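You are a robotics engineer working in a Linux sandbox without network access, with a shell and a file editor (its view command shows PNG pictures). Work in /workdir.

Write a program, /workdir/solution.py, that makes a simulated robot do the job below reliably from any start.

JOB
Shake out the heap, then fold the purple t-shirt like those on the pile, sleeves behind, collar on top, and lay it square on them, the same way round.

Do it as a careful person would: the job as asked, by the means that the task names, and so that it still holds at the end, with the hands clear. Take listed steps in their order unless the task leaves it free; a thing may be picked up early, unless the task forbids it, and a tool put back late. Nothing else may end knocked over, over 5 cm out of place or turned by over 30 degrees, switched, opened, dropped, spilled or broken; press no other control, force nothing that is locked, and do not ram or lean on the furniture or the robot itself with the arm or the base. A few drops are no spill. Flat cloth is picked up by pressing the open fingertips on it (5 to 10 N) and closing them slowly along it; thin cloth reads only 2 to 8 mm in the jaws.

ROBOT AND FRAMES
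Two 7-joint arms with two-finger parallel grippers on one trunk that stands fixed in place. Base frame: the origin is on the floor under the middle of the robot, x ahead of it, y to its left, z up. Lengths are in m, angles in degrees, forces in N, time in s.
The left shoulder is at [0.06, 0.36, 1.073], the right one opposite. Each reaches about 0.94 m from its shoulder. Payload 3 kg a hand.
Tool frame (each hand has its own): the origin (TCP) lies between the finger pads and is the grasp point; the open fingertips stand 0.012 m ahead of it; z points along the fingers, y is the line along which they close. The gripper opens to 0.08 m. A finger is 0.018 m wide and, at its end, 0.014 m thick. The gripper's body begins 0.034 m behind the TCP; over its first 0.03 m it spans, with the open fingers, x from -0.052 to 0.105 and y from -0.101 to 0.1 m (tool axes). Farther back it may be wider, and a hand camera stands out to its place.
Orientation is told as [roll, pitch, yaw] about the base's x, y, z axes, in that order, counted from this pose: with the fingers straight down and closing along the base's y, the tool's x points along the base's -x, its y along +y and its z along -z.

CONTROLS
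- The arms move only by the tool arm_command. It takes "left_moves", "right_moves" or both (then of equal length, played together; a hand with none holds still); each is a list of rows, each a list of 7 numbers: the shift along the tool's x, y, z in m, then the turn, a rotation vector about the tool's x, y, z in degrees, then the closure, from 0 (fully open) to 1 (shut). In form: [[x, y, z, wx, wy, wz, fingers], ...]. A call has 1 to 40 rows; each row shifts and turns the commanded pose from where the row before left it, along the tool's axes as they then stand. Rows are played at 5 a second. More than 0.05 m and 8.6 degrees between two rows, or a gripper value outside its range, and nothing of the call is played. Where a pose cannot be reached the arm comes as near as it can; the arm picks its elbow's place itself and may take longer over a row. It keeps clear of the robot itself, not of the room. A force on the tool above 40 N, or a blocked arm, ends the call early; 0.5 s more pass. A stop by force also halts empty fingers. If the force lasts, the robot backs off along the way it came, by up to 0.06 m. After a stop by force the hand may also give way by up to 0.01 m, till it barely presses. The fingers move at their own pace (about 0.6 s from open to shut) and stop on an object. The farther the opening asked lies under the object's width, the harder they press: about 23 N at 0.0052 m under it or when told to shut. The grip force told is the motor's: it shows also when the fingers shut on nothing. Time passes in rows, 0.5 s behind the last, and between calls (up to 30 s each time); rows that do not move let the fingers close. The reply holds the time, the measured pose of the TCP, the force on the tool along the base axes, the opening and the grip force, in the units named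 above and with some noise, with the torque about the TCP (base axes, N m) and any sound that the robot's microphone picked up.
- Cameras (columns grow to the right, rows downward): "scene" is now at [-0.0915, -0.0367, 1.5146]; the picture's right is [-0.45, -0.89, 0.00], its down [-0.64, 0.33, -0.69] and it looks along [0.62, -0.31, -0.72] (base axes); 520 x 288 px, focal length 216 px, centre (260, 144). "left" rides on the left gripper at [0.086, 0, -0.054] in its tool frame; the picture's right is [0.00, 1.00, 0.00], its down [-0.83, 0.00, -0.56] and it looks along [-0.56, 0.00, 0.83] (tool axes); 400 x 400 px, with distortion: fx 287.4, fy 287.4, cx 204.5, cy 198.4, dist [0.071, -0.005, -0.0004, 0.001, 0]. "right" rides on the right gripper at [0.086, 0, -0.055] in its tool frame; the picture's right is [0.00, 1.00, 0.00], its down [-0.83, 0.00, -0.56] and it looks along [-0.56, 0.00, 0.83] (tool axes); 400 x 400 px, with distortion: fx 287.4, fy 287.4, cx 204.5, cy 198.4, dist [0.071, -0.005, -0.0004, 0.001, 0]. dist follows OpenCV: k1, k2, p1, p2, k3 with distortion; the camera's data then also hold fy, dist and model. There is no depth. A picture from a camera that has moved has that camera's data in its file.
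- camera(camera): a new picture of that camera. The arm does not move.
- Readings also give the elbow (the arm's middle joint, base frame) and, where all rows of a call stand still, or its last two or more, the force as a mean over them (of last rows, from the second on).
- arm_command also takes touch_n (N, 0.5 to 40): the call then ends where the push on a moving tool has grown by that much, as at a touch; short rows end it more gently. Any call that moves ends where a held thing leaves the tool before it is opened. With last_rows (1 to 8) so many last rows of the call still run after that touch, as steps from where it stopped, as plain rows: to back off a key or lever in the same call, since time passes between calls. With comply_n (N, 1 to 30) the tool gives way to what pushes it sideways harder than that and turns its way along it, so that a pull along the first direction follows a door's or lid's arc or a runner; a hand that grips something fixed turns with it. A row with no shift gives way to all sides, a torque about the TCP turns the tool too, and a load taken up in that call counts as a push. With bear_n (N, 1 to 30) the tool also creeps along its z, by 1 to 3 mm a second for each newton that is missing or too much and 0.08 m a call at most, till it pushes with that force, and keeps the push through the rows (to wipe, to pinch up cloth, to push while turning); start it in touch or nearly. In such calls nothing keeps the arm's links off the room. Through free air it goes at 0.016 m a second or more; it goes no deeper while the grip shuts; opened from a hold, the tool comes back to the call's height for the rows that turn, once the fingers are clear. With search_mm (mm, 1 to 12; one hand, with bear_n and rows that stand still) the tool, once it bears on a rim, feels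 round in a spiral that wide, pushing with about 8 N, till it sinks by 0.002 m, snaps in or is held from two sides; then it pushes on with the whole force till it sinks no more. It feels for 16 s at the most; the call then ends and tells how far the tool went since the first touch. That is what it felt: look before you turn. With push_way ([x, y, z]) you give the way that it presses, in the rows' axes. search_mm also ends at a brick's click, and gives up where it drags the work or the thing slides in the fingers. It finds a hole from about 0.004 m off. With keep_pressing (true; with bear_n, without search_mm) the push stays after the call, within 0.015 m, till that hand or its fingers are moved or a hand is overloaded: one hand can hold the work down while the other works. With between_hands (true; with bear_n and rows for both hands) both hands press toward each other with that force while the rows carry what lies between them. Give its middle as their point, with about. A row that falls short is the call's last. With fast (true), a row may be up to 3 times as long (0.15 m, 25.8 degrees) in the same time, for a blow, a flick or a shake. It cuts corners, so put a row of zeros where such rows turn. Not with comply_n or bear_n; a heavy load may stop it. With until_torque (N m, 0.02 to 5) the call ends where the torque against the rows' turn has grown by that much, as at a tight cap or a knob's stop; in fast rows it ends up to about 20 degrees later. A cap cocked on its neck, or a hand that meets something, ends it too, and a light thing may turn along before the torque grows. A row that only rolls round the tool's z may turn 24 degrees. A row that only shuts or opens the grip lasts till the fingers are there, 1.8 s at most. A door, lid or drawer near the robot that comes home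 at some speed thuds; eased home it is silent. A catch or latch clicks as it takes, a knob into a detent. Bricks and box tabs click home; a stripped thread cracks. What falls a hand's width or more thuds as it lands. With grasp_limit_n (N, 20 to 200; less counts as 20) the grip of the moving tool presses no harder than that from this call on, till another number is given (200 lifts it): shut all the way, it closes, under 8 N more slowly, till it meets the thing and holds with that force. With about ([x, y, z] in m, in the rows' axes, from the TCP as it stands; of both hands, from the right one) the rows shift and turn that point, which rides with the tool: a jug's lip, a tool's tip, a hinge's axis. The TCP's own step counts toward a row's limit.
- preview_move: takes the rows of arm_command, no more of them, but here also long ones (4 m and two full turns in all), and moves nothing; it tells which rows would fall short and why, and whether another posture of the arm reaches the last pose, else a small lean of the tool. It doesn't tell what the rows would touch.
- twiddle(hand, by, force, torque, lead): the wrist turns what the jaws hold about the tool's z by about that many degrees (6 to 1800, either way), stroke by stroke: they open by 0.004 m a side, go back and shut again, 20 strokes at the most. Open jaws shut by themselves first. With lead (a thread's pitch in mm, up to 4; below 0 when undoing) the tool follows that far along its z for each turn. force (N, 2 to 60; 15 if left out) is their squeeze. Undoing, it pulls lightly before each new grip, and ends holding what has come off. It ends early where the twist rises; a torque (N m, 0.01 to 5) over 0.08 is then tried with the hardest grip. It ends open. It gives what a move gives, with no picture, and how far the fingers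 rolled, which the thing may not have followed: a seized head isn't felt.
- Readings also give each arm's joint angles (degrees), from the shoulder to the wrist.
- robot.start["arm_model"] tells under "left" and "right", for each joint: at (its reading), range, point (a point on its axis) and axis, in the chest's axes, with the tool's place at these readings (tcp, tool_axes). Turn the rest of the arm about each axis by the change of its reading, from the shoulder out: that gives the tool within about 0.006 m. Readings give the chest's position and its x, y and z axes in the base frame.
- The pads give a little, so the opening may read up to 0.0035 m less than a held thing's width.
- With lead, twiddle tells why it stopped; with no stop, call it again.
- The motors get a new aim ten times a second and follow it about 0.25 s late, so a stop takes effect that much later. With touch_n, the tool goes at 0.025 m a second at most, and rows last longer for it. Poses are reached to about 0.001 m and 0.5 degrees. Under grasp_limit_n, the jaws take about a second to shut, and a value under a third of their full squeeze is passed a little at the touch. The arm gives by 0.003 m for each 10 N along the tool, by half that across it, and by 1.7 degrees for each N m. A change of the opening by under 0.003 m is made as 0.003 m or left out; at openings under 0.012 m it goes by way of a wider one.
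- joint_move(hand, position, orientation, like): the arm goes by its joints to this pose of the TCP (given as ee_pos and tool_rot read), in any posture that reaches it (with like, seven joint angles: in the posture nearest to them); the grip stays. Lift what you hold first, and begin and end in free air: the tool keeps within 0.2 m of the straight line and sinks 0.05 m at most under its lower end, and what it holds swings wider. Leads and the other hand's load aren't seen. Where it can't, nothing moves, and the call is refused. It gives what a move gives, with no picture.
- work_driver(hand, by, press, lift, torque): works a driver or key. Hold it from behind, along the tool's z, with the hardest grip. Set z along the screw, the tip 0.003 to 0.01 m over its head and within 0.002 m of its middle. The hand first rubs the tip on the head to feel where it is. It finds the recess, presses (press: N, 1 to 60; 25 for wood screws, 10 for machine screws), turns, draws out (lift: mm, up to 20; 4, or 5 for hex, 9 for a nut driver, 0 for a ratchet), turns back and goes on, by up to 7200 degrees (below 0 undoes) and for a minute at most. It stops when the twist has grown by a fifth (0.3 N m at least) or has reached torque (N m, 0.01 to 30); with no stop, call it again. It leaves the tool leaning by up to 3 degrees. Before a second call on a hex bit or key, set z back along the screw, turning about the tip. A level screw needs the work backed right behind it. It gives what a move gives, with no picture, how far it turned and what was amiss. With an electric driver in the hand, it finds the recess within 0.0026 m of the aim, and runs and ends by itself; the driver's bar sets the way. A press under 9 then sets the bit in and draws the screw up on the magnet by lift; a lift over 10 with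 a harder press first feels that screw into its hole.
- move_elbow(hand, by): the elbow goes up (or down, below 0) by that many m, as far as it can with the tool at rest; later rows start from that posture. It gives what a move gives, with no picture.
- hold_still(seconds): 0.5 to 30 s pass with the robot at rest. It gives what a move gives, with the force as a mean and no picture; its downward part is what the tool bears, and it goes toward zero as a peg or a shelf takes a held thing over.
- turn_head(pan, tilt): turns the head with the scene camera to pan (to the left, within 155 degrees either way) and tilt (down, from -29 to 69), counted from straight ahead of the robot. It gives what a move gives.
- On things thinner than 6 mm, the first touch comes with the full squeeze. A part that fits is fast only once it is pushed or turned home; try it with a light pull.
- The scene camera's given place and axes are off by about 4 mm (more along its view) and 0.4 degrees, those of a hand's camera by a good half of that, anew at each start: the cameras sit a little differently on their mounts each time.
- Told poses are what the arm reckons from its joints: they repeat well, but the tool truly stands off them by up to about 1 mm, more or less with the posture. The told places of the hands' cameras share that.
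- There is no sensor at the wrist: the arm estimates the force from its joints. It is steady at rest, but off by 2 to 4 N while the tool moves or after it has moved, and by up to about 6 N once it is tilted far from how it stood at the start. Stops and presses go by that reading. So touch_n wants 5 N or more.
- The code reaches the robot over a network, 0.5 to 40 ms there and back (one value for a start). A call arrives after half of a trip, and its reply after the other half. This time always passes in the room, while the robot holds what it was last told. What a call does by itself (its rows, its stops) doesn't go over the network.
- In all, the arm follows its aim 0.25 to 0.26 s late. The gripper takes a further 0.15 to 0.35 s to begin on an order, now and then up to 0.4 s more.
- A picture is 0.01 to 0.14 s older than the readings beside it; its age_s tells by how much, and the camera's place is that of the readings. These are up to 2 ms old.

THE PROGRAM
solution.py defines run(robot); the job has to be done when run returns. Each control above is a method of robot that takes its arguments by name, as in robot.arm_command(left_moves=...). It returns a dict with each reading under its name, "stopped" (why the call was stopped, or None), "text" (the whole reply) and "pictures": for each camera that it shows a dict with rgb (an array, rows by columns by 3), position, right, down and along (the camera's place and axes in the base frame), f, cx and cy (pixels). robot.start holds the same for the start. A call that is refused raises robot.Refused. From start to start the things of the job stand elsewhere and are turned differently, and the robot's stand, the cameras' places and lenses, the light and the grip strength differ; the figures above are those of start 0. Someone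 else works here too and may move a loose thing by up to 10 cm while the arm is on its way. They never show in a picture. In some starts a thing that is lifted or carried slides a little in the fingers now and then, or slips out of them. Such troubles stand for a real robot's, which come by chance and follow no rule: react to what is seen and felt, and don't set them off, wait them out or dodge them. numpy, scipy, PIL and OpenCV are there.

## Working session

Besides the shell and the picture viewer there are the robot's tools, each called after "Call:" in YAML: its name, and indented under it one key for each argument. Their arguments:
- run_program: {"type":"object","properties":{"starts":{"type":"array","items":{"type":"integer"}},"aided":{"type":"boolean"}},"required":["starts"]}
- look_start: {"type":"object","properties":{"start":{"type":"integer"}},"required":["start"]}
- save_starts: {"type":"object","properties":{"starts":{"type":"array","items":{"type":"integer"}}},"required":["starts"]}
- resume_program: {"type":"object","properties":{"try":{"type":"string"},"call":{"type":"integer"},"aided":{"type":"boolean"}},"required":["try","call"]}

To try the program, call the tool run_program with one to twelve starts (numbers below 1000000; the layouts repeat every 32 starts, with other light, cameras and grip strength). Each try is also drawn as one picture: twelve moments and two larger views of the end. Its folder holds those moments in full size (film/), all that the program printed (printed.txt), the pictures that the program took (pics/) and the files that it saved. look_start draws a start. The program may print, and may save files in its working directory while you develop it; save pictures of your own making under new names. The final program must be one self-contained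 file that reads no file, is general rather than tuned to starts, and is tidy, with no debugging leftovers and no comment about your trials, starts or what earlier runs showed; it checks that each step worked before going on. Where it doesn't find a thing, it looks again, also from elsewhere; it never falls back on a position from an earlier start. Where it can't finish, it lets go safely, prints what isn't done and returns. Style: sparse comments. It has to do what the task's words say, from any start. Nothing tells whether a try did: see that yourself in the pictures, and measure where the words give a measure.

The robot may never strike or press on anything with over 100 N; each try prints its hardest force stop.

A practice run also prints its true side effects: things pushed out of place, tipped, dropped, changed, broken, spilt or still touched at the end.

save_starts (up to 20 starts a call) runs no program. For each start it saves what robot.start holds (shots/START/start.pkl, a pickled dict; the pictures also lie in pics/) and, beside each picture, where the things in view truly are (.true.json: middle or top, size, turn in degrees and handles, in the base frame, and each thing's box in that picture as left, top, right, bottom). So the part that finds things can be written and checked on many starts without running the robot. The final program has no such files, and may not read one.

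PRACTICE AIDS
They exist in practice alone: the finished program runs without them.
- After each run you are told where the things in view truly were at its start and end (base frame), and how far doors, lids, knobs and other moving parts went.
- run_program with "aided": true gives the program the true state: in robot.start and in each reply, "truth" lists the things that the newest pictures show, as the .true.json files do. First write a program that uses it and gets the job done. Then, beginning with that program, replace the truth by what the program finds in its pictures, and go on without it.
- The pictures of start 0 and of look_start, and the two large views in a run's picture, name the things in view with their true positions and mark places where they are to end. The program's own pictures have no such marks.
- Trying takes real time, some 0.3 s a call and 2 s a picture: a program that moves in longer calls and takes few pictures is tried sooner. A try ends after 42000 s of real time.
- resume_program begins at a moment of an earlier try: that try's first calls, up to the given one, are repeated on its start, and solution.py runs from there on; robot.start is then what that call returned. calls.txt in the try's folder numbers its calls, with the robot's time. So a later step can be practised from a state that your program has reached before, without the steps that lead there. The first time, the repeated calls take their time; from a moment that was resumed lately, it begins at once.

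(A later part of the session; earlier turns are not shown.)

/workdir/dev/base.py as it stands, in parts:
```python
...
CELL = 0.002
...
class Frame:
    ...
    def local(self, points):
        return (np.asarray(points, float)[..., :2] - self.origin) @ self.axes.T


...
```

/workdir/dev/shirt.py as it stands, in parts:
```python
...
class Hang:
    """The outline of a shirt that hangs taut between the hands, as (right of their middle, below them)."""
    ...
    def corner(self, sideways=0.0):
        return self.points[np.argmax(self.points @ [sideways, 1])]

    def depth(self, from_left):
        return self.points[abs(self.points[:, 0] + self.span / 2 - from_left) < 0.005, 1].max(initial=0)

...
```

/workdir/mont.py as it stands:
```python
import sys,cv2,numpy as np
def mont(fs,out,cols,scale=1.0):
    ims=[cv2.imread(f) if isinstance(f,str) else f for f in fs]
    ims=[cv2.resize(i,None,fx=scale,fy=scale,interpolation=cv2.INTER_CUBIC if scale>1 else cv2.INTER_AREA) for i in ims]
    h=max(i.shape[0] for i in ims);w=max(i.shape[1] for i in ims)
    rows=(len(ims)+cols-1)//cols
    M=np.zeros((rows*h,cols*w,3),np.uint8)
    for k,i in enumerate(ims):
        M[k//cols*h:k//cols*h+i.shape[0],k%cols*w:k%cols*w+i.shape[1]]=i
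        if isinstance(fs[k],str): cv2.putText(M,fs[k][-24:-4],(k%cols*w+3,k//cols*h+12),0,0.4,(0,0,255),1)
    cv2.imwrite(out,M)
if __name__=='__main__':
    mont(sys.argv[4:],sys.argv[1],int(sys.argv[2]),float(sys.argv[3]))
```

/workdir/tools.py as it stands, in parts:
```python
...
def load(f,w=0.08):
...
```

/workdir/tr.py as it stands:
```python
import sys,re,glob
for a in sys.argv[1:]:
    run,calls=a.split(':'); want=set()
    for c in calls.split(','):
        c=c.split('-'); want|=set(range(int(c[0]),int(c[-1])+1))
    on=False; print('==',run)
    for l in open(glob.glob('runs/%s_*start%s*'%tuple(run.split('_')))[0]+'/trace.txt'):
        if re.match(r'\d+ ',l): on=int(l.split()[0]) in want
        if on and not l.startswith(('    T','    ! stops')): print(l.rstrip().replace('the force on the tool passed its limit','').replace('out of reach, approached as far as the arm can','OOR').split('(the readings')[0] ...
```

View /workdir/pics/m.png

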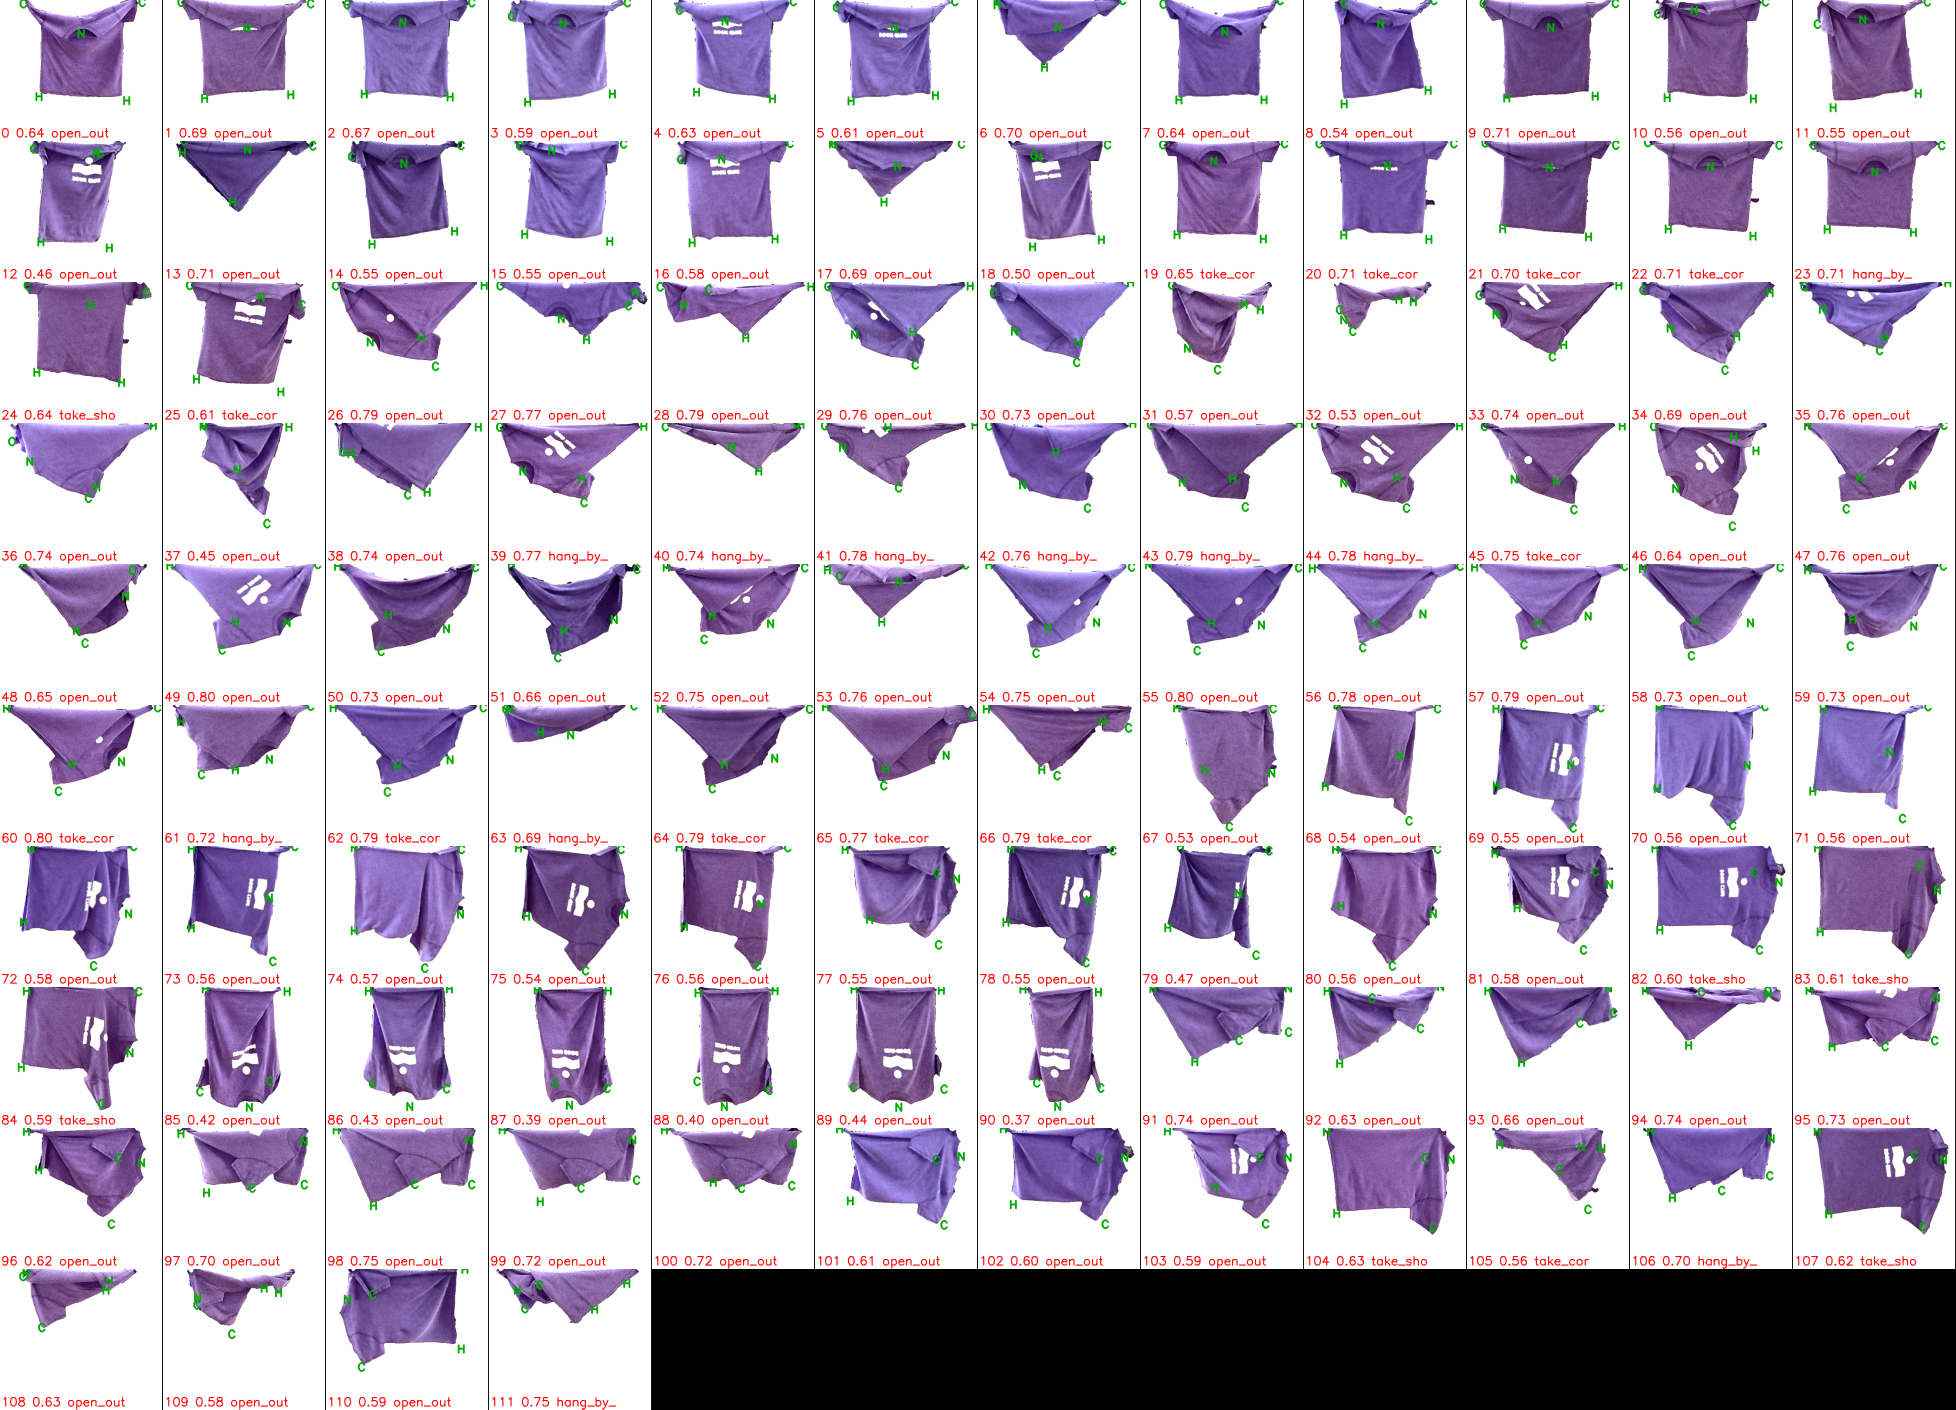

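```bash
cd /workdir && cat > t2.py <<'EOF'
from hang import *
import pickle
D=pickle.load(open('/tmp/hangs.pkl','rb'))
L={}
for i in list(range(26)): L[i]='CC'
for i in range(26,47): L[i]='CHf'
for i in range(47,67): L[i]='HCf'
for i in list(range(67,85))+[96,103]: L[i]='HCn'
for i in range(85,91): L[i]='HH'
for i in (91,92,93,95,97,98,99,100,106): L[i]='HN'
for i in (82,83,101,102,104,107): L[i]='HS'
L[110]='SH'
for i in (6,13,17,27,28,31,32,37,40,41,53,63,94,105,108,109,111,66,38): L[i]='tangle'
X=np.arange(-0.4,0.41,0.05)
def prof(mask):
    m=ndimage.binary_fill_holes(mask); t=m.sum(0)*CELL
    return ndimage.uniform_filter1d(t,25)[np.round((X+0.55)/CELL).astype(int)]
P=np.array([prof(d[1]) for d in D]); SP=np.array([d[2] for d in D])
T={}
for k,mir in (('CC','CC'),('HCf','CHf'),('HCn','CHn'),('HH','HH'),('HN','NH'),('HS','SH')):
    a=[P[i] for i in L if L[i]==k]+[P[i][::-1] for i in L if L[i]==mir]
    s=np.median([SP[i] for i in L if L[i] in (k,mir)])
    T[k]=(np.median(a,0),s); T[mir]=(np.median(a,0)[::-1],s); print(k,round(s,2),list(np.round(T[k][0]*100).astype(int)))
for i in range(len(D)):
    sc=sorted((abs(P[i]-t).sum()/t.sum()+0.5*abs(SP[i]-s),k) for k,(t,s) in T.items())
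    if sc[0][1]!=L[i] or sc[0][0]>0.2 or sc[1][0]-sc[0][0]<0.05: print(i,L[i],'' if sc[0][1]==L[i] else '***',[(k,round(v,2)) for v,k in sc[:3]],round(P[i].sum()*0.05,3))
EOF
python3 t2.py | sed 's/np.int64(\([0-9]*\))/\1/g; s/np.float64(\([0-9.]*\))/\1/g'
```

```text
CC 0.63 [0, 0, 4, 12, 45, 49, 49, 49, 49, 49, 49, 49, 45, 12, 4, 0, 0]
HCf 0.76 [0, 4, 9, 13, 19, 32, 40, 40, 38, 37, 35, 32, 28, 22, 14, 5, 0]
HCn 0.56 [0, 0, 4, 39, 42, 44, 44, 46, 47, 55, 55, 51, 40, 25, 1, 0, 0]
HH 0.41 [0, 0, 0, 0, 21, 57, 61, 61, 60, 61, 61, 57, 21, 0, 0, 0, 0]
HN 0.72 [0, 1, 8, 23, 32, 33, 31, 30, 30, 29, 26, 24, 27, 29, 24, 6, 0]
HS 0.61 [0, 0, 13, 43, 43, 43, 43, 43, 42, 42, 43, 49, 52, 52, 41, 13, 0]
3 CC  [('CC', 0.19), ('CHn', 0.23), ('HCn', 0.25)] 0.231
6 tangle *** [('CHf', 0.33), ('HN', 0.34), ('NH', 0.36)] 0.13
8 CC *** [('CHn', 0.24), ('CC', 0.27), ('HCn', 0.29)] 0.205
10 CC  [('CC', 0.15), ('HCn', 0.17), ('CHn', 0.22)] 0.231
11 CC *** [('CHn', 0.24), ('CC', 0.24), ('HCn', 0.26)] 0.228
12 CC *** [('HH', 0.3), ('CC', 0.33), ('CHn', 0.35)] 0.204
13 tangle *** [('CHf', 0.28), ('HN', 0.33), ('HCf', 0.34)] 0.137
16 CC  [('CC', 0.16), ('HCn', 0.18), ('CHn', 0.2)] 0.247
17 tangle *** [('HN', 0.42), ('NH', 0.43), ('CHf', 0.46)] 0.105
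18 CC  [('CC', 0.23), ('HH', 0.25), ('CHn', 0.28)] 0.206
23 CC  [('CC', 0.18), ('HCn', 0.22), ('CHn', 0.26)] 0.227
25 CC  [('CC', 0.17), ('CHn', 0.21), ('HCn', 0.21)] 0.258
27 tangle *** [('HCf', 0.37), ('HN', 0.39), ('CHf', 0.42)] 0.127
28 tangle *** [('NH', 0.42), ('CHf', 0.45), ('HN', 0.5)] 0.121
31 tangle *** [('CHf', 0.46), ('HN', 0.49), ('HCn', 0.5)] 0.124
32 tangle *** [('HN', 0.79), ('NH', 0.79), ('HCn', 0.8)] 0.053
37 tangle *** [('HH', 0.48), ('CHf', 0.53), ('HCn', 0.55)] 0.125
38 tangle *** [('CHf', 0.17), ('NH', 0.23), ('HCf', 0.28)] 0.178
40 tangle *** [('HN', 0.49), ('HCf', 0.51), ('NH', 0.52)] 0.092
41 tangle *** [('CHf', 0.38), ('NH', 0.4), ('HN', 0.44)] 0.12
46 CHf *** [('CC', 0.28), ('CHf', 0.29), ('HCn', 0.3)] 0.188
48 HCf  [('HCf', 0.24), ('NH', 0.3), ('CHf', 0.31)] 0.155
51 HCf  [('HCf', 0.21), ('CHf', 0.31), ('NH', 0.31)] 0.164
53 tangle *** [('CHf', 0.45), ('NH', 0.46), ('HCf', 0.47)] 0.101
54 HCf  [('HCf', 0.15), ('CHf', 0.16), ('HN', 0.37)] 0.172
56 HCf  [('HCf', 0.16), ('CHf', 0.19), ('HN', 0.35)] 0.162
58 HCf *** [('CHf', 0.18), ('HCf', 0.24), ('CC', 0.37)] 0.183
61 HCf *** [('CHf', 0.22), ('NH', 0.26), ('HN', 0.26)] 0.171
63 tangle *** [('NH', 0.53), ('CHf', 0.61), ('HN', 0.62)] 0.087
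64 HCf  [('HCf', 0.13), ('CHf', 0.17), ('NH', 0.38)] 0.174
66 tangle *** [('CHf', 0.29), ('HCf', 0.3), ('HN', 0.31)] 0.15
67 HCn  [('HCn', 0.27), ('CHn', 0.28), ('CC', 0.31)] 0.227
68 HCn  [('HCn', 0.28), ('CC', 0.36), ('CHn', 0.38)] 0.216
71 HCn  [('HCn', 0.29), ('SH', 0.32), ('CC', 0.38)] 0.218
75 HCn  [('HCn', 0.2), ('CHn', 0.23), ('CC', 0.28)] 0.263
77 HCn *** [('CHn', 0.24), ('HS', 0.26), ('HCn', 0.29)] 0.218
79 HCn  [('HCn', 0.32), ('CHn', 0.33), ('CC', 0.33)] 0.188
81 HCn *** [('HS', 0.28), ('CHn', 0.3), ('HCn', 0.32)] 0.216
90 HH  [('HH', 0.2), ('HCn', 0.51), ('CC', 0.52)] 0.189
92 HN  [('HN', 0.39), ('NH', 0.45), ('CHf', 0.47)] 0.131
94 tangle *** [('HN', 0.44), ('CHf', 0.46), ('HCf', 0.47)] 0.104
96 HCn *** [('HS', 0.34), ('CHn', 0.38), ('CC', 0.41)] 0.191
98 HN  [('HN', 0.2), ('NH', 0.33), ('HCf', 0.35)] 0.209
103 HCn *** [('HS', 0.32), ('CHn', 0.45), ('SH', 0.47)] 0.194
105 tangle *** [('NH', 0.48), ('CHn', 0.52), ('HCf', 0.54)] 0.124
108 tangle *** [('HN', 0.49), ('NH', 0.54), ('CHf', 0.55)] 0.097
109 tangle *** [('HN', 0.58), ('NH', 0.6), ('CHf', 0.62)] 0.085
111 tangle *** [('NH', 0.34), ('CHf', 0.35), ('HN', 0.39)] 0.122
```

```bash
cd /workdir && ls runs/018_start0/v1* runs/018_start4/v1[4-9]* | tr '\n' ' '; python3 - <<'EOF'
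import cv2, numpy as np, glob
ims=[]
for n in ('018_start0/v103','018_start0/v112','023_start2/v013',)+tuple(f[5:-4] for f in sorted(glob.glob('runs/018_start4/v1[56]*'))[:3]):
    im=cv2.imread('runs/%s.jpg'%n)
    if im is None: print(n); continue
    im=im[120:400,140:580]
    im=cv2.resize(im,None,fx=1.4,fy=1.4,interpolation=cv2.INTER_CUBIC)
    for i in range(0,im.shape[1],35): im[::7,i]=0
    for i in range(0,im.shape[0],35): im[i,::7]=0
    cv2.putText(im,n,(5,20),0,0.6,(0,0,255),2)
    ims.append(im)
from mont import mont
mont(ims,'pics/m.png',3,1)
EOF
```

```text
runs/018_start0/v103.jpg runs/018_start0/v112.jpg runs/018_start0/v117.jpg runs/018_start0/v124.jpg runs/018_start0/v143.jpg runs/018_start0/v154.jpg runs/018_start4/v149.jpg runs/018_start4/v158.jpg runs/018_start4/v163.jpg runs/018_start4/v171.jpg runs/018_start4/v190.jpg 
```

View /workdir/pics/m.png

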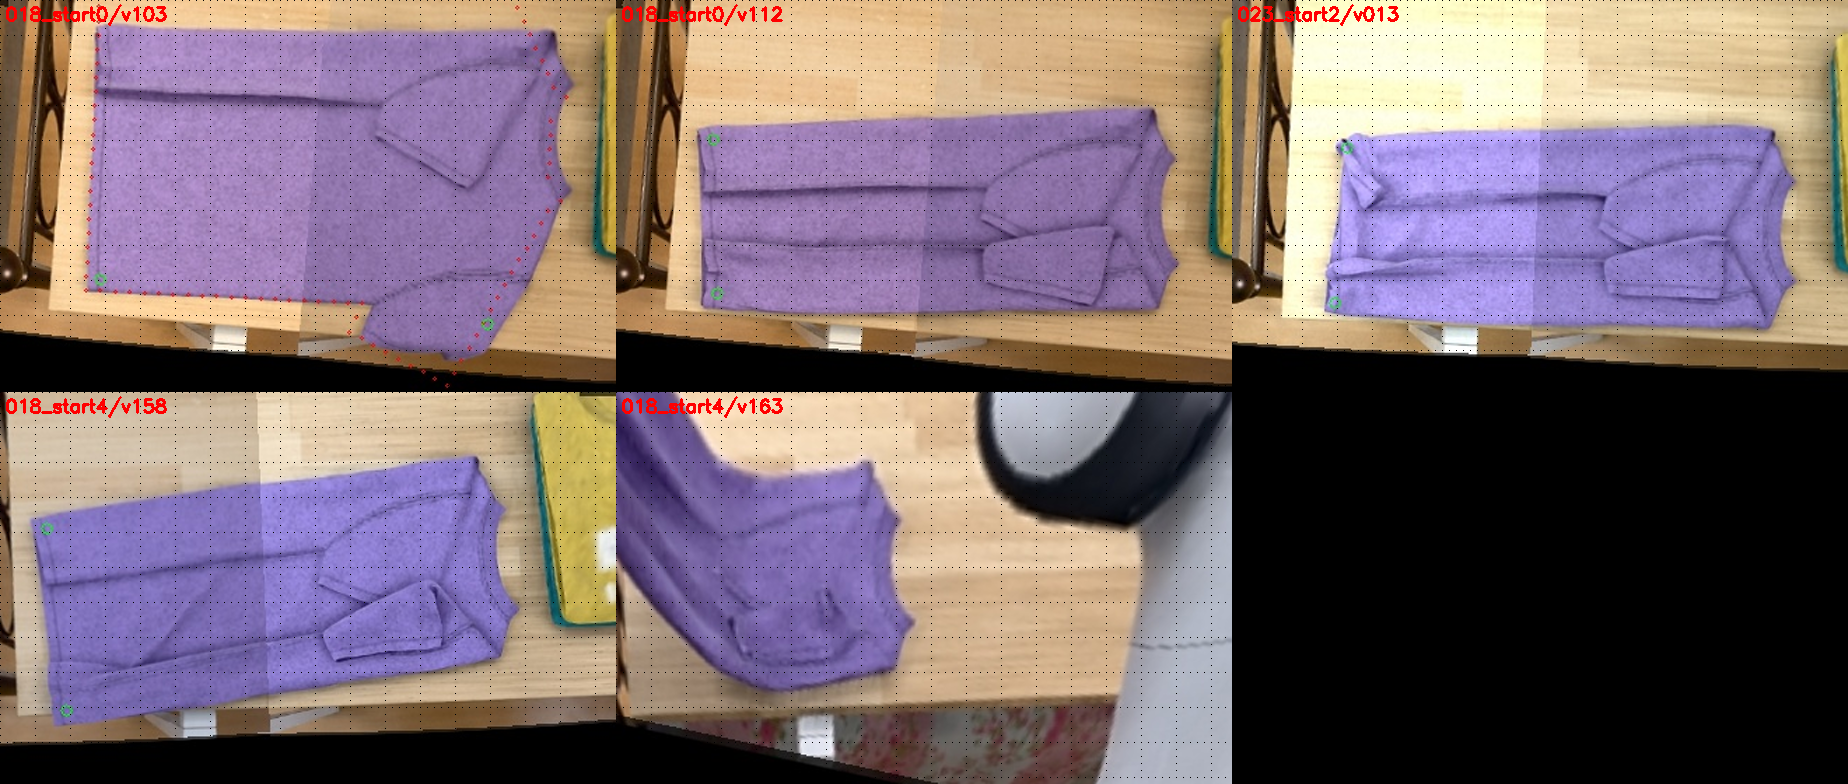

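```bash
cd /workdir && python3 - <<'EOF'
s=open('t2.py').read(); s=s[:s.index('X=np.arange')]
s+='''
def dbg(*a): pass
if __name__=='__main__':
  for i in sorted(L,key=lambda i:L[i]):
    H=Hang(D[i][1],D[i][2]); p=H.points; along,depth=H.corner(); low=p[p[:,1]>depth-0.1,0]; tip=p[p[:,1]>depth-0.03,0].mean()
    print(i,L[i],'s%d a%d d%d A%d f%d m%d | %d %d  %d %d'%tuple(100*np.array([H.span,along,depth,len(p)*CELL**2,np.ptp(low),H.corner(-0.3)[0]+H.corner(0.3)[0],H.depth(0.06),H.depth(0.12),H.depth(H.span-0.12),H.depth(H.span-0.02)])),end='\\n' if i%2 else '   ##   ')
'''
open('t2.py','w').write(s)
EOF
python3 t2.py
```

```text
0 CC s63 a0 d52 A21 f44 m0 | 9 50  51 7   ##   1 CC s69 a-19 d51 A23 f44 m-1 | 10 51  32 1
2 CC s67 a17 d52 A24 f45 m-1 | 9 51  52 5   ##   3 CC s59 a-21 d54 A23 f43 m-8 | 46 53  48 3
4 CC s62 a18 d53 A21 f40 m5 | 6 45  53 4   ##   5 CC s61 a-23 d53 A22 f43 m-5 | 52 52  47 2
7 CC s63 a-23 d52 A21 f44 m-4 | 10 52  51 1
8 CC s54 a-22 d53 A20 f44 m-2 | 53 52  47 1   ##   9 CC s71 a-23 d52 A24 f46 m-1 | 11 52  9 1
10 CC s56 a9 d52 A23 f43 m-6 | 50 49  52 6   ##   11 CC s54 a-20 d54 A22 f43 m-3 | 54 54  49 1
12 CC s45 a-22 d55 A20 f35 m-15 | 54 54  49 5   ##   14 CC s55 a-18 d52 A22 f42 m2 | 36 52  48 3   ##   15 CC s55 a0 d52 A22 f42 m-2 | 47 49  50 7
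16 CC s58 a-13 d53 A24 f44 m-1 | 46 52  51 8   ##   18 CC s50 a-11 d53 A20 f39 m1 | 51 52  50 5   ##   19 CC s64 a-5 d50 A23 f43 m-5 | 8 49  33 4
20 CC s71 a9 d50 A24 f44 m-3 | 8 48  34 1   ##   21 CC s70 a15 d50 A23 f46 m-5 | 5 46  15 2
22 CC s70 a16 d49 A22 f43 m-4 | 4 45  33 1   ##   23 CC s70 a17 d47 A22 f45 m-6 | 6 45  9 2
24 CC s63 a20 d54 A24 f45 m-3 | 6 47  54 8   ##   25 CC s60 a-2 d54 A25 f43 m-4 | 50 52  45 19
26 CHf s78 a10 d42 A20 f35 m2 | 16 26  12 1   ##   29 CHf s76 a10 d43 A18 f34 m8 | 15 23  12 3
30 CHf s72 a7 d41 A19 f33 m1 | 19 26  17 6   ##   33 CHf s73 a0 d38 A16 f27 m3 | 14 24  11 1
34 CHf s68 a6 d44 A17 f26 m12 | 10 26  17 4   ##   35 CHf s76 a2 d35 A15 f28 m-1 | 10 21  9 2
36 CHf s74 a5 d40 A17 f29 m10 | 15 27  12 4   ##   39 CHf s76 a5 d40 A18 f34 m0 | 21 25  12 3
42 CHf s75 a9 d42 A19 f38 m-1 | 18 29  9 3   ##   43 CHf s79 a8 d41 A20 f37 m-6 | 19 28  11 4
44 CHf s78 a8 d43 A20 f35 m-8 | 17 28  12 2   ##   45 CHf s74 a11 d43 A16 f29 m23 | 3 14  11 2
46 CHf s63 a7 d49 A18 f30 m13 | 25 32  12 1   ##   47 HCf s75 a-17 d42 A19 f35 m-4 | 6 12  22 2
48 HCf s65 a-1 d38 A15 f32 m6 | 8 15  30 7   ##   49 HCf s79 a-14 d45 A21 f36 m4 | 6 11  28 1
50 HCf s72 a-16 d46 A18 f35 m-14 | 9 18  28 10   ##   51 HCf s65 a-9 d48 A16 f27 m-13 | 12 20  35 4
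52 HCf s75 a-4 d38 A16 f37 m-6 | 4 11  22 1   ##   54 HCf s75 a-15 d45 A17 f30 m-20 | 8 16  13 2   ##   55 HCf s80 a-15 d43 A19 f34 m-8 | 7 13  18 1
56 HCf s77 a-14 d42 A16 f26 m-26 | 6 11  9 3   ##   57 HCf s79 a-15 d41 A17 f30 m-11 | 5 10  10 3
58 HCf s73 a-13 d45 A18 f27 m-13 | 13 19  12 0   ##   59 HCf s73 a-2 d39 A16 f35 m-12 | 4 12  24 1
60 HCf s79 a-15 d42 A17 f32 m-11 | 7 12  12 2   ##   61 HCf s72 a-23 d35 A17 f38 m-21 | 17 35  15 1
62 HCf s79 a-11 d42 A18 f33 m-12 | 6 12  16 1   ##   64 HCf s79 a-13 d43 A17 f29 m-23 | 7 13  8 1   ##   65 HCf s76 a-7 d41 A18 f33 m-7 | 7 13  21 9
67 HCn s52 a0 d64 A22 f18 m1 | 18 39  52 43
68 HCn s54 a10 d59 A21 f18 m20 | 46 48  29 1   ##   69 HCn s54 a10 d67 A23 f14 m22 | 45 47  63 4
70 HCn s56 a8 d65 A25 f16 m18 | 50 46  59 2   ##   71 HCn s55 a10 d56 A21 f42 m-20 | 46 47  27 1
72 HCn s57 a4 d61 A26 f20 m13 | 44 45  53 1   ##   73 HCn s56 a11 d59 A20 f9 m20 | 41 43  32 0
74 HCn s56 a7 d62 A28 f17 m19 | 46 47  58 37   ##   75 HCn s53 a4 d67 A26 f17 m10 | 39 44  57 45
76 HCn s56 a10 d66 A23 f14 m21 | 42 44  61 1   ##   77 HCn s55 a15 d49 A21 f41 m30 | 25 40  49 39
78 HCn s55 a12 d64 A23 f14 m24 | 42 43  59 3   ##   79 HCn s47 a13 d55 A18 f38 m0 | 48 50  54 3
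80 HCn s56 a1 d63 A25 f19 m3 | 38 41  51 34   ##   81 HCn s58 a13 d52 A21 f17 m26 | 7 32  49 37
84 HCn s59 a9 d66 A27 f11 m20 | 43 43  42 30   ##   96 HCn s62 a10 d47 A19 f20 m23 | 2 22  42 32   ##   103 HCn s59 a17 d48 A19 f18 m35 | 1 7  48 39
85 HH s42 a-6 d65 A23 f35 m0 | 62 64  63 51
86 HH s42 a5 d61 A23 f45 m4 | 55 57  60 54   ##   87 HH s38 a5 d63 A21 f33 m-3 | 56 60  63 57
88 HH s40 a-13 d63 A22 f37 m-12 | 63 62  61 57   ##   89 HH s44 a7 d63 A26 f46 m0 | 57 61  62 57
90 HH s37 a4 d62 A18 f30 m0 | 49 60  62 49   ##   91 HN s73 a-15 d39 A18 f25 m14 | 15 26  25 0
92 HN s62 a-24 d39 A13 f22 m-48 | 39 37  16 0   ##   93 HN s65 a-15 d40 A17 f22 m-29 | 18 31  20 18
95 HN s73 a2 d32 A16 f56 m5 | 4 30  28 12
97 HN s70 a1 d33 A16 f53 m8 | 3 25  30 15
98 HN s74 a-19 d40 A20 f55 m10 | 15 28  30 13   ##   99 HN s71 a-15 d33 A17 f54 m15 | 7 18  28 21
100 HN s72 a1 d33 A15 f49 m11 | 3 14  30 11   ##   106 HN s69 a-21 d35 A18 f54 m6 | 18 34  27 6   ##   82 HS s59 a22 d55 A28 f17 m-6 | 43 43  53 46   ##   83 HS s61 a17 d60 A30 f16 m36 | 45 45  60 46
101 HS s60 a21 d51 A23 f16 m43 | 32 37  50 40
102 HS s60 a19 d50 A24 f15 m-1 | 36 38  49 38   ##   104 HS s63 a25 d57 A28 f16 m0 | 44 44  53 50   ##   107 HS s62 a26 d57 A30 f17 m1 | 46 45  51 54
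110 SH s58 a-23 d51 A25 f17 m1 | 51 48  39 0   ##   6 tangle s70 a-8 d35 A12 f20 m-16 | 18 20  8 2   ##   13 tangle s70 a-3 d38 A13 f18 m-6 | 12 19  6 4
17 tangle s69 a-9 d30 A10 f21 m-16 | 9 15  7 0
27 tangle s77 a7 d29 A12 f21 m15 | 5 9  14 10
28 tangle s79 a6 d28 A12 f48 m-24 | 18 21  8 2   ##   31 tangle s56 a-4 d43 A12 f23 m-6 | 29 38  12 2
32 tangle s52 a-17 d25 A5 f15 m-33 | 24 24  10 2   ##   37 tangle s44 a10 d49 A12 f12 m21 | 22 28  49 4
38 tangle s73 a0 d36 A17 f36 m7 | 17 24  14 0   ##   40 tangle s74 a13 d25 A9 f24 m26 | 3 6  14 5   ##   41 tangle s78 a2 d34 A11 f23 m-1 | 10 17  5 2
53 tangle s75 a-9 d28 A10 f21 m-17 | 9 11  6 2
63 tangle s69 a-30 d20 A8 f49 m-25 | 20 19  6 0
66 tangle s79 a-4 d35 A14 f25 m-8 | 6 13  14 7   ##   94 tangle s74 a-12 d28 A10 f23 m-23 | 7 15  8 7   ##   105 tangle s56 a14 d39 A12 f19 m30 | 10 11  39 34
108 tangle s63 a-20 d31 A9 f16 m-40 | 21 31  8 2   ##   109 tangle s58 a-9 d30 A8 f24 m-20 | 22 27  12 2
111 tangle s75 a2 d29 A12 f41 m3 | 11 21  10 2
```

```bash
cd /workdir && python3 tr.py 018_6:33-41 | cut -c1-170; grep -h "^[0-9].*stopped" runs/0*/trace.txt | grep -v survey | sed 's/^[0-9]* [0-9.]* //; s/ [0-9:]\{8\} / /; s/row [0-9]*//' | cut -c1-130 | sort | uniq -c | sort -rn | head -40; grep -h -i "slip\|left the\|leaves" runs/0*/trace.txt | cut -c1-200 | head
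```

```text
== 018_6
33 66.8 release
    l [0.5341,0.1472,1.5] [0,-25,-63] F [-0.4,-1.7,0.4] w 0.0403 0.0 e [0.14,0.34,1.39] q [17,0,-1,58,18,102,-40]
    r [0.4979,-0.5454,1.48] [-1,-25,58] F [0.6,0.5,-1.7] w 0.003 28.9 e [0.14,-0.42,1.38] q [-44,3,8,55,29,119,-78]
34 71.3 shake<hang_by_tails<open_out
    l [0.4553,0.2036,1.039] [-0,0,-50] F [0.1,-0.4,0.4] w 0.08 0.1 e [0.04,0.36,1.4] q [18,-19,3,144,1,55,-30]
    r [0.5685,-0.152,1.59] [-0,-44,22] F [0.5,1.2,-1.2] w 0.003 28.8 e [0.12,-0.32,1.39] q [-40,-4,58,57,6,81,-2]
35 71.3 look<shake<hang_by_tails ['scene']
# length 0.898
36 74.5 take_tail<hang_by_tails<open_out
    l [0.4551,0.2036,1.039] [-0,0,-50] F [-1.6,0.2,0.9] w 0.08 0.0 e [0.04,0.36,1.4] q [18,-19,3,144,1,55,-30]
    r [0.5525,-0.4412,1.447] [0,-20,-9] F [-0.6,0.2,-0.9] w 0.003 29.6 e [0.08,-0.33,1.4] q [-47,-14,29,81,10,91,-6]
37 78.3 take_tail<hang_by_tails<open_out
    l [0.4551,0.2033,1.039] [-0,0,-50] F [0.4,-0.6,0.5] w 0.08 0.1 e [0.03,0.36,1.4] q [18,-19,3,144,1,55,-30]
    r [0.5724,-0.092,1.009] [-0,8,-0] F [1.2,-1.6,0.4] w 0.08 0.2 e [0.23,-0.35,1.35] q [-21,20,52,110,-12,66,36]
38 78.3 look<view<take_tail ['right']
39 79.9 release
    l [0.4551,0.2036,1.059] [-0,0,-50] F [0.1,-0.2,-0.4] w 0.04 0.1 e [0.03,0.37,1.4] q [18,-20,3,142,1,58,-30]
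    r [0.5726,-0.0924,1.008] [0,8,-0] F [0.9,-1.1,0.2] w 0.08 0.1 e [0.23,-0.36,1.35] q [-21,20,52,110,-12,66,36]
40 82.6 overview<pick_up<hang_by_tails
    l [0.5264,-0.0185,1.19] [-0,8,-3] F [-0.1,0.1,-0.6] w 0.08 0.0 e [0.18,0.28,1.36] q [22,12,17,85,2,90,36]
    r [0.5036,-0.4586,1.19] [0,8,-3] F [0.8,0.2,0] w 0.08 0.0 e [0.07,-0.32,1.4] q [-46,-17,30,115,6,87,-16]
41 85.1 unwind<overview<pick_up
    l [0.5265,-0.0186,1.19] [-0,8,-3] F [0.5,0.1,-0.2] w 0.08 0.1 e [0.18,0.28,1.36] q [22,12,17,85,2,90,36]
    r [0.5033,-0.459,1.19] [0,8,-3] F [1.6,-0.3,0.3] w 0.08 0.2 e [0.06,-0.36,1.4] q [-12,-14,0,115,-1,87,-9]
     13 soft<push<nudge stopped in  (right hand): the force on the tool passed its limit at 40 N (the readings are from after the stop); t
      4 drag stopped in  (right hand): the force on the tool passed its limit at 40 N (the readings are from after the stop); the commande
      3  stopped in  (right hand): the force on the tool passed its limit at 40 N (the readings are from after the stop); the commanded po
      2 soft<push<return_pile stopped in  (right hand): the force on the tool passed its limit at 40 N (the readings are from after the st
      2 soft<push<nudge stopped in  (right hand): the force on the tool passed its limit at 60 N (the readings are from after the stop); t
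      2 soft<push<nudge stopped in  (right hand): the force on the tool passed its limit at 56 N (the readings are from after the stop); t
      2 soft<push<nudge stopped in  (right hand): the force on the tool passed its limit at 54 N (the readings are from after the stop); t
      2 soft<push<nudge stopped in  (right hand): the force on the tool passed its limit at 47 N (the readings are from after the stop); t
      2 soft<push<nudge stopped in  (right hand): the force on the tool passed its limit at 42 N (the readings are from after the stop); t
      2 drag<fetch_pile<stack stopped in  (right hand): the force on the tool changed by as much as was asked; the commanded pose now lies
      1 soft<push<nudge stopped in  (right hand): the force on the tool passed its limit at 98 N (the readings are from after the stop); t
      1 soft<push<nudge stopped in  (right hand): the force on the tool passed its limit at 79 N (the readings are from after the stop); t
      1 soft<push<nudge stopped in  (right hand): the force on the tool passed its limit at 75 N (the readings are from after the stop); t
      1 soft<push<nudge stopped in  (right hand): the force on the tool passed its limit at 69 N (the readings are from after the stop); t
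      1 soft<push<nudge stopped in  (right hand): the force on the tool passed its limit at 67 N (the readings are from after the stop); t
      1 soft<push<nudge stopped in  (right hand): the force on the tool passed its limit at 63 N (the readings are from after the stop); t
      1 soft<push<nudge stopped in  (right hand): the force on the tool passed its limit at 62 N (the readings are from after the stop); t
      1 soft<push<nudge stopped in  (right hand): the force on the tool passed its limit at 58 N (the readings are from after the stop); t
      1 soft<push<nudge stopped in  (right hand): the force on the tool passed its limit at 53 N (the readings are from after the stop); t
      1 soft<push<nudge stopped in  (right hand): the force on the tool passed its limit at 51 N (the readings are from after the stop); t
      1 soft<push<nudge stopped in  (right hand): the force on the tool passed its limit at 49 N (the readings are from after the stop); t
      1 soft<push<nudge stopped in  (right hand): the force on the tool passed its limit at 111 N (the readings are from after the stop); 
      1 soft<pinch<stack stopped in  (left hand): the force on the tool passed its limit at 65 N (the readings are from after the stop); t
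      1 soft<pinch<stack stopped in  (left hand): the force on the tool passed its limit at 58 N (the readings are from after the stop); t
      1 soft<pinch stopped in  (left hand): the force on the tool passed its limit at 49 N (the readings are from after the stop) (hand on
      1 soft<lay_out stopped in  (left hand): the force on the tool passed its limit at 64 N (the readings are from after the stop); the c
      1 soft<grip<pinch stopped in  (right hand): the force on the tool passed its limit at 40 N (the readings are from after the stop); t
      1 shake<take_tail<open_out stopped in  (right hand): the held thing left the tool; the commanded pose is now the measured one
      1 push stopped in  (right hand): the force on the tool passed its limit at 40 N (the readings are from after the stop); the commande
      1 lay_out<make_strip stopped in  (left hand): the arm was blocked; the commanded pose is now the measured one
      1 grip<pinch<take_tail stopped in  (right hand): the force on the tool passed its limit at 40 N (the readings are from after the sto
36 68.5 shake<take_tail<open_out stopped in row 18 (right hand): the held thing left the tool; the commanded pose is now the measured one
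```

```bash
cd /workdir && grep -E "^# (pile|plan|handy)|^    P|drag|push<" runs/018_start0/trace.txt | cut -c1-170 | head -70
```

```text
8 14.6 push<park_pile 
9 16.0 see_pile<push<park_pile 
    P y [0.719, -0.818, 0.773] -1.0
    P t [0.725, -0.817, 0.753] -3.0
# pile Frame([0.7082,-0.8261],-0.8) Frame([0.711,-0.821],0.0) [0.346,0.274]
# handy 0.902 Frame([0.5495,-0.5123],35.0)
    P y [0.719, -0.818, 0.773] -1.0
    P t [0.725, -0.817, 0.753] -3.0
# pile Frame([0.711,-0.821],0.0) Frame([0.713,-0.82],0.0) [0.346,0.276]
128 233.6 drag<fetch_pile<stack 
129 235.6 drag<fetch_pile<stack stopped in row 7 (right hand): the force on the tool changed by as much as was asked; the commanded pose now lies on the row's line, as fa
130 239.7 drag<fetch_pile<stack 
131 240.6 drag<fetch_pile<stack 
    P y [0.614, -0.689, 0.773] 0.0
    P t [0.62, -0.688, 0.753] -3.0
# pile Frame([0.6162,-0.7008],0.0) Frame([0.608,-0.691],0.0) [0.348,0.274]
# plan [[90,0.0988,160],[90,0.0988,160]] 0.0155 [0.0585,-0.1787,-0.105]
134 250.2 push<nudge<fetch_pile 
135 252.7 see_pile<push<nudge 
    P y [0.57, -0.536, 0.773] 29.0
    P t [0.571, -0.545, 0.753] 27.0
# pile Frame([0.5695,-0.5294],26.8) Frame([0.5633,-0.5401],29.6) [0.347,0.2753]
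# plan [[90,0,-0],[90,0.0313,160]] 0.0047 [0.0138,-0.0279,-0.0161]
137 259.5 push<nudge<fetch_pile 
138 262.2 see_pile<push<nudge 
    P y [0.548, -0.509, 0.773] 36.0
    P t [0.548, -0.516, 0.753] 34.0
# pile Frame([0.5466,-0.5136],34.6) Frame([0.5428,-0.5128],36.3) [0.3476,0.275]
# plan [[0,0.0063,-95.51]] 0.0045 [-0.0067,-0.0005,0.0038]
    P y [0.548, -0.509, 0.773] 36.0
    P y [0.548, -0.509, 0.773] 36.0
    P y [0.548, -0.509, 0.773] 36.0
    P t [0.548, -0.516, 0.753] 34.0
    P y [0.548, -0.509, 0.773] 36.0
    P t [0.548, -0.516, 0.753] 34.0
    P y [0.548, -0.509, 0.773] 36.0
    P t [0.548, -0.516, 0.753] 34.0
    P y [0.548, -0.509, 0.773] 36.0
    P t [0.548, -0.516, 0.753] 34.0
# pile Frame([0.5428,-0.5128],36.3) Frame([0.5604,-0.5419],-53.9) [0.3416,0.3385]
# plan [[-90,0.144,-144.3],[-90,0.1201,-120.5],[0,0.0702,-70.38]] 0.0057 [-0.1492,0.2494,0.1206]
157 301.3 push<nudge<return_pile 
158 303.4 see_pile<push<nudge 
    P y [0.661, -0.751, 0.773] 6.0
    P t [0.665, -0.747, 0.753] 5.0
# pile Frame([0.6387,-0.7593],4.9) Frame([0.6544,-0.7857],6.6) [0.339,0.3384]
# plan [[0,0.0566,-160],[-90,0.0084,-119.8],[-90,0,-0]] 0.0047 [-0.0552,0.0056,0.0321]
161 311.3 push<nudge<return_pile 
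162 313.1 see_pile<push<nudge 
    P y [0.717, -0.748, 0.773] 1.0
    P t [0.722, -0.743, 0.753] 0.0
# pile Frame([0.7109,-0.7837],-2.5) Frame([0.707,-0.7809],1.7) [0.3364,0.3333]
# plan [[0,0.0066,-160],[-90,0.0142,-160],[-90,0,-0.0884]] 0.0102 [-0.0027,0.0104,0.0175]
164 318.2 push<nudge<return_pile 
165 320.0 see_pile<push<nudge 
    P y [0.723, -0.747, 0.773] 1.0
    P t [0.728, -0.742, 0.753] 0.0
# pile Frame([0.7135,-0.7808],0.7) Frame([0.7151,-0.7823],2.4) [0.3393,0.3355]
# plan [[0,0,-0.0003],[-90,0.0149,-160],[-90,0,-0]] 0.0151 [0.0055,0.009,0.0194]
```

```bash
cd /workdir && ls shots | tr '\n' ' '; python3 - <<'EOF'
import json,glob,numpy as np
for d in sorted(glob.glob('shots/*'),key=lambda s:int(s.split('/')[1])):
    f=glob.glob(d+'/pics/*scene.true.json')
    t=json.load(open(f[0])); t=t if isinstance(t,list) else t.get('things',t)
    if d.endswith('/0'): print([x['name'] for x in t]); print([x for x in t if 'fold' in x['name'] or 'purple' in x['name'] or 'table' in x['name'] or 'desk' in x['name']])
    p=[x for x in t if 'folded' in x['name']]
    print(d[6:],[(x['centre'][:2],x['yaw']+90) for x in p], round(np.hypot(p[0]['centre'][0]-0.06,p[0]['centre'][1]+0.36),2))
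EOF
grep -h "^# survey" runs/0*/trace.txt | sort -u -k4,4 | cut -c1-100 | head -30
```

```text
0 1 10 11 12 13 14 15 16 17 18 19 2 20 21 22 23 24 25 26 27 28 29 3 30 31 4 5 6 7 8 9 ['purple t-shirt']
[{'name': 'purple t-shirt', 'centre': [0.658, -0.323, 0.787], 'corners': [[0.772, -0.241, 0.75], [0.629, -0.199, 0.763], [0.583, -0.422, 0.826], [0.713, -0.462, 0.752]], 'top_z': 0.885, 'own_corners': [[0.717, -0.422, 0.746], [0.702, -0.36, 0.745], [0.769, -0.252, 0.755], [0.734, -0.335, 0.745]], 'lies_open': 0.13, 'neck': [0.642, -0.247, 0.767], 'box': [214, 114, 269, 149]}]
# survey 0.735 Frame([0.4187,0.1623],2.8) Frame([0.779,-0.657],0.0) [0.35,0.278]
# survey 0.7528 Frame([0.4267,0.1429],2.2) Frame([0.7793,-0.6372],13.9) [0.3436,0.275]
# survey 0.739 Frame([0.4332,0.1255],-3.0) Frame([0.7033,-0.6893],-3.6) [0.3468,0.2752]
# survey 0.742 Frame([0.4446,0.1456],2.2) Frame([0.7363,-0.5759],5.0) [0.3406,0.2714]
# survey 0.7423 Frame([0.4466,0.1456],2.2) Frame([0.737,-0.5732],3.8) [0.3419,0.2715]
# survey 0.7513 Frame([0.4486,0.1426],-2.5) Frame([0.7395,-0.6454],-2.3) [0.3468,0.2758]
# survey 0.7419 Frame([0.4486,0.1457],2.2) Frame([0.7368,-0.573],3.8) [0.3423,0.2712]
# survey 0.7546 Frame([0.4505,0.1232],-5.0) Frame([0.6732,-0.7301],-5.8) [0.341,0.2709]
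# survey 0.7545 Frame([0.4512,0.1232],-5.2) Frame([0.6733,-0.7306],-5.9) [0.3408,0.2713]
# survey 0.7469 Frame([0.452,0.16],0.0) Frame([0.7983,-0.6585],6.8) [0.3421,0.2739]
# survey 0.7487 Frame([0.4569,0.1022],-2.5) Frame([0.6746,-0.6748],9.7) [0.3449,0.2737]
# survey 0.7488 Frame([0.4574,0.1022],-2.8) Frame([0.6747,-0.6744],9.5) [0.3452,0.2732]
# survey 0.7443 Frame([0.4589,0.1521],-1.8) Frame([0.7063,-0.5575],1.8) [0.3431,0.2734]
# survey 0.7471 Frame([0.4605,0.12],-2.0) Frame([0.7192,-0.666],3.1) [0.3471,0.276]
# survey 0.7383 Frame([0.462,0.128],-3.2) Frame([0.6761,-0.6807],-13.5) [0.3464,0.2768]
# survey 0.7381 Frame([0.464,0.1279],-3.2) Frame([0.6768,-0.6799],-14.0) [0.3468,0.276]
# survey 0.7443 Frame([0.468,0.1016],-4.8) Frame([0.7098,-0.7905],-4.1) [0.3465,0.2789]
# survey 0.7444 Frame([0.4698,0.0994],-4.8) Frame([0.7096,-0.7917],-3.9) [0.3474,0.2787]
# survey 0.7438 Frame([0.47,0.1014],-4.8) Frame([0.7096,-0.7913],-4.1) [0.3471,0.2787]Traceback (most recent call last):
  File "<stdin>", line 7, in <module>
IndexError: list index out of range
```

```bash
cd /workdir && python3 - <<'EOF'
import json,glob,numpy as np
for d in sorted(glob.glob('shots/*'),key=lambda s:int(s.split('/')[1])):
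    t=[]
    for f in glob.glob(d+'/pics/*.true.json'):
        j=json.load(open(f))
        if isinstance(j,dict):
            for v in j.values():
                if isinstance(v,list): t+=[x for x in v if isinstance(x,dict)]
        else: t+=j
    p=[x for x in t if 'folded' in x.get('name','')]; h=[x for x in t if 'purple' in x.get('name','')]
    print(d[6:],[(x['centre'][:2],x['yaw']+90) for x in p[:1]],h[0]['centre'][:2],end=' | ')
EOF
python3 - <<'EOF'
import re,glob,numpy as np
exec(open('/workdir/dev/base.py').read())
seen={}
for f in sorted(glob.glob('/workdir/runs/0*/trace.txt')):
    for l in open(f):
        if l.startswith('# survey') and 'Frame' in l:
            w=l.split(); T,P=eval(w[3]),eval(w[4]); seen[f.split('start')[1].split('/')[0]]=(T.origin,T.heading,P.origin,T.local(P.origin).round(3),round(P.heading-T.heading))
print()
for k,v in seen.items(): print(k,*v)
EOF
```

```text
0 [] [0.658, -0.323] | 1 [([0.715, -0.555], 1.0)] [0.673, -0.25] | 2 [([0.682, -0.672], 9.0)] [0.673, -0.313] | 3 [] [0.638, -0.305] | 4 [] [0.689, -0.244] | 5 [([0.746, -0.645], -3.0)] [0.66, -0.269] | 6 [] [0.635, -0.282] | 7 [] [0.656, -0.231] | 8 [] [0.667, -0.241] | 9 [([0.684, -0.68], -14.0)] [0.664, -0.279] | 10 [] [0.676, -0.282] | 11 [] [0.687, -0.242] | 12 [] [0.688, -0.193] | 13 [] [0.692, -0.177] | 14 [([0.786, -0.505], 10.0)] [0.7, -0.162] | 15 [] [0.65, -0.344] | 16 [] [0.654, -0.246] | 17 [] [0.651, -0.29] | 18 [([0.675, -0.714], -9.0)] [0.65, -0.328] | 19 [] [0.679, -0.191] | 20 [] [0.667, -0.216] | 21 [] [0.666, -0.271] | 22 [] [0.652, -0.306] | 23 [] [0.684, -0.215] | 24 [] [0.652, -0.275] | 25 [] [0.625, -0.309] | 26 [] [0.686, -0.219] | 27 [] [0.712, -0.154] | 28 [] [0.649, -0.265] | 29 [] [0.631, -0.346] | 30 [] [0.679, -0.161] | 31 [] [0.708, -0.23] | 
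0 [0.47   0.1014] -4.8 [ 0.7096 -0.7913] [0.313 0.87 ] 1
1 [0.4589 0.1521] -1.8 [ 0.7072 -0.5558] [0.27 0.7 ] 3
2 [0.4574 0.1022] -2.8 [ 0.6745 -0.6742] [0.255 0.765] 12
4 [0.4486 0.1457] 2.2 [ 0.7369 -0.5732] [0.26  0.729] 2
8 [0.4267 0.1429] 2.2 [ 0.7795 -0.6369] [0.323 0.793] 12
9 [0.464  0.1279] -3.2 [ 0.6775 -0.6799] [0.258 0.795] -11
10 [0.4605 0.12  ] -2.0 [ 0.7192 -0.666 ] [0.286 0.776] 5
11 [0.452 0.16 ] 0.0 [ 0.7983 -0.6585] [0.346 0.818] 7
3 [0.4505 0.1232] -5.0 [ 0.6732 -0.7301] [0.296 0.831] -1
5 [0.4486 0.1426] -2.5 [ 0.7403 -0.6444] [0.326 0.774] 0
6 [0.4332 0.1255] -3.0 [ 0.7038 -0.6885] [0.313 0.799] -1
7 [0.4187 0.1623] 2.8 [ 0.779 -0.657] [0.32  0.836] -3
```

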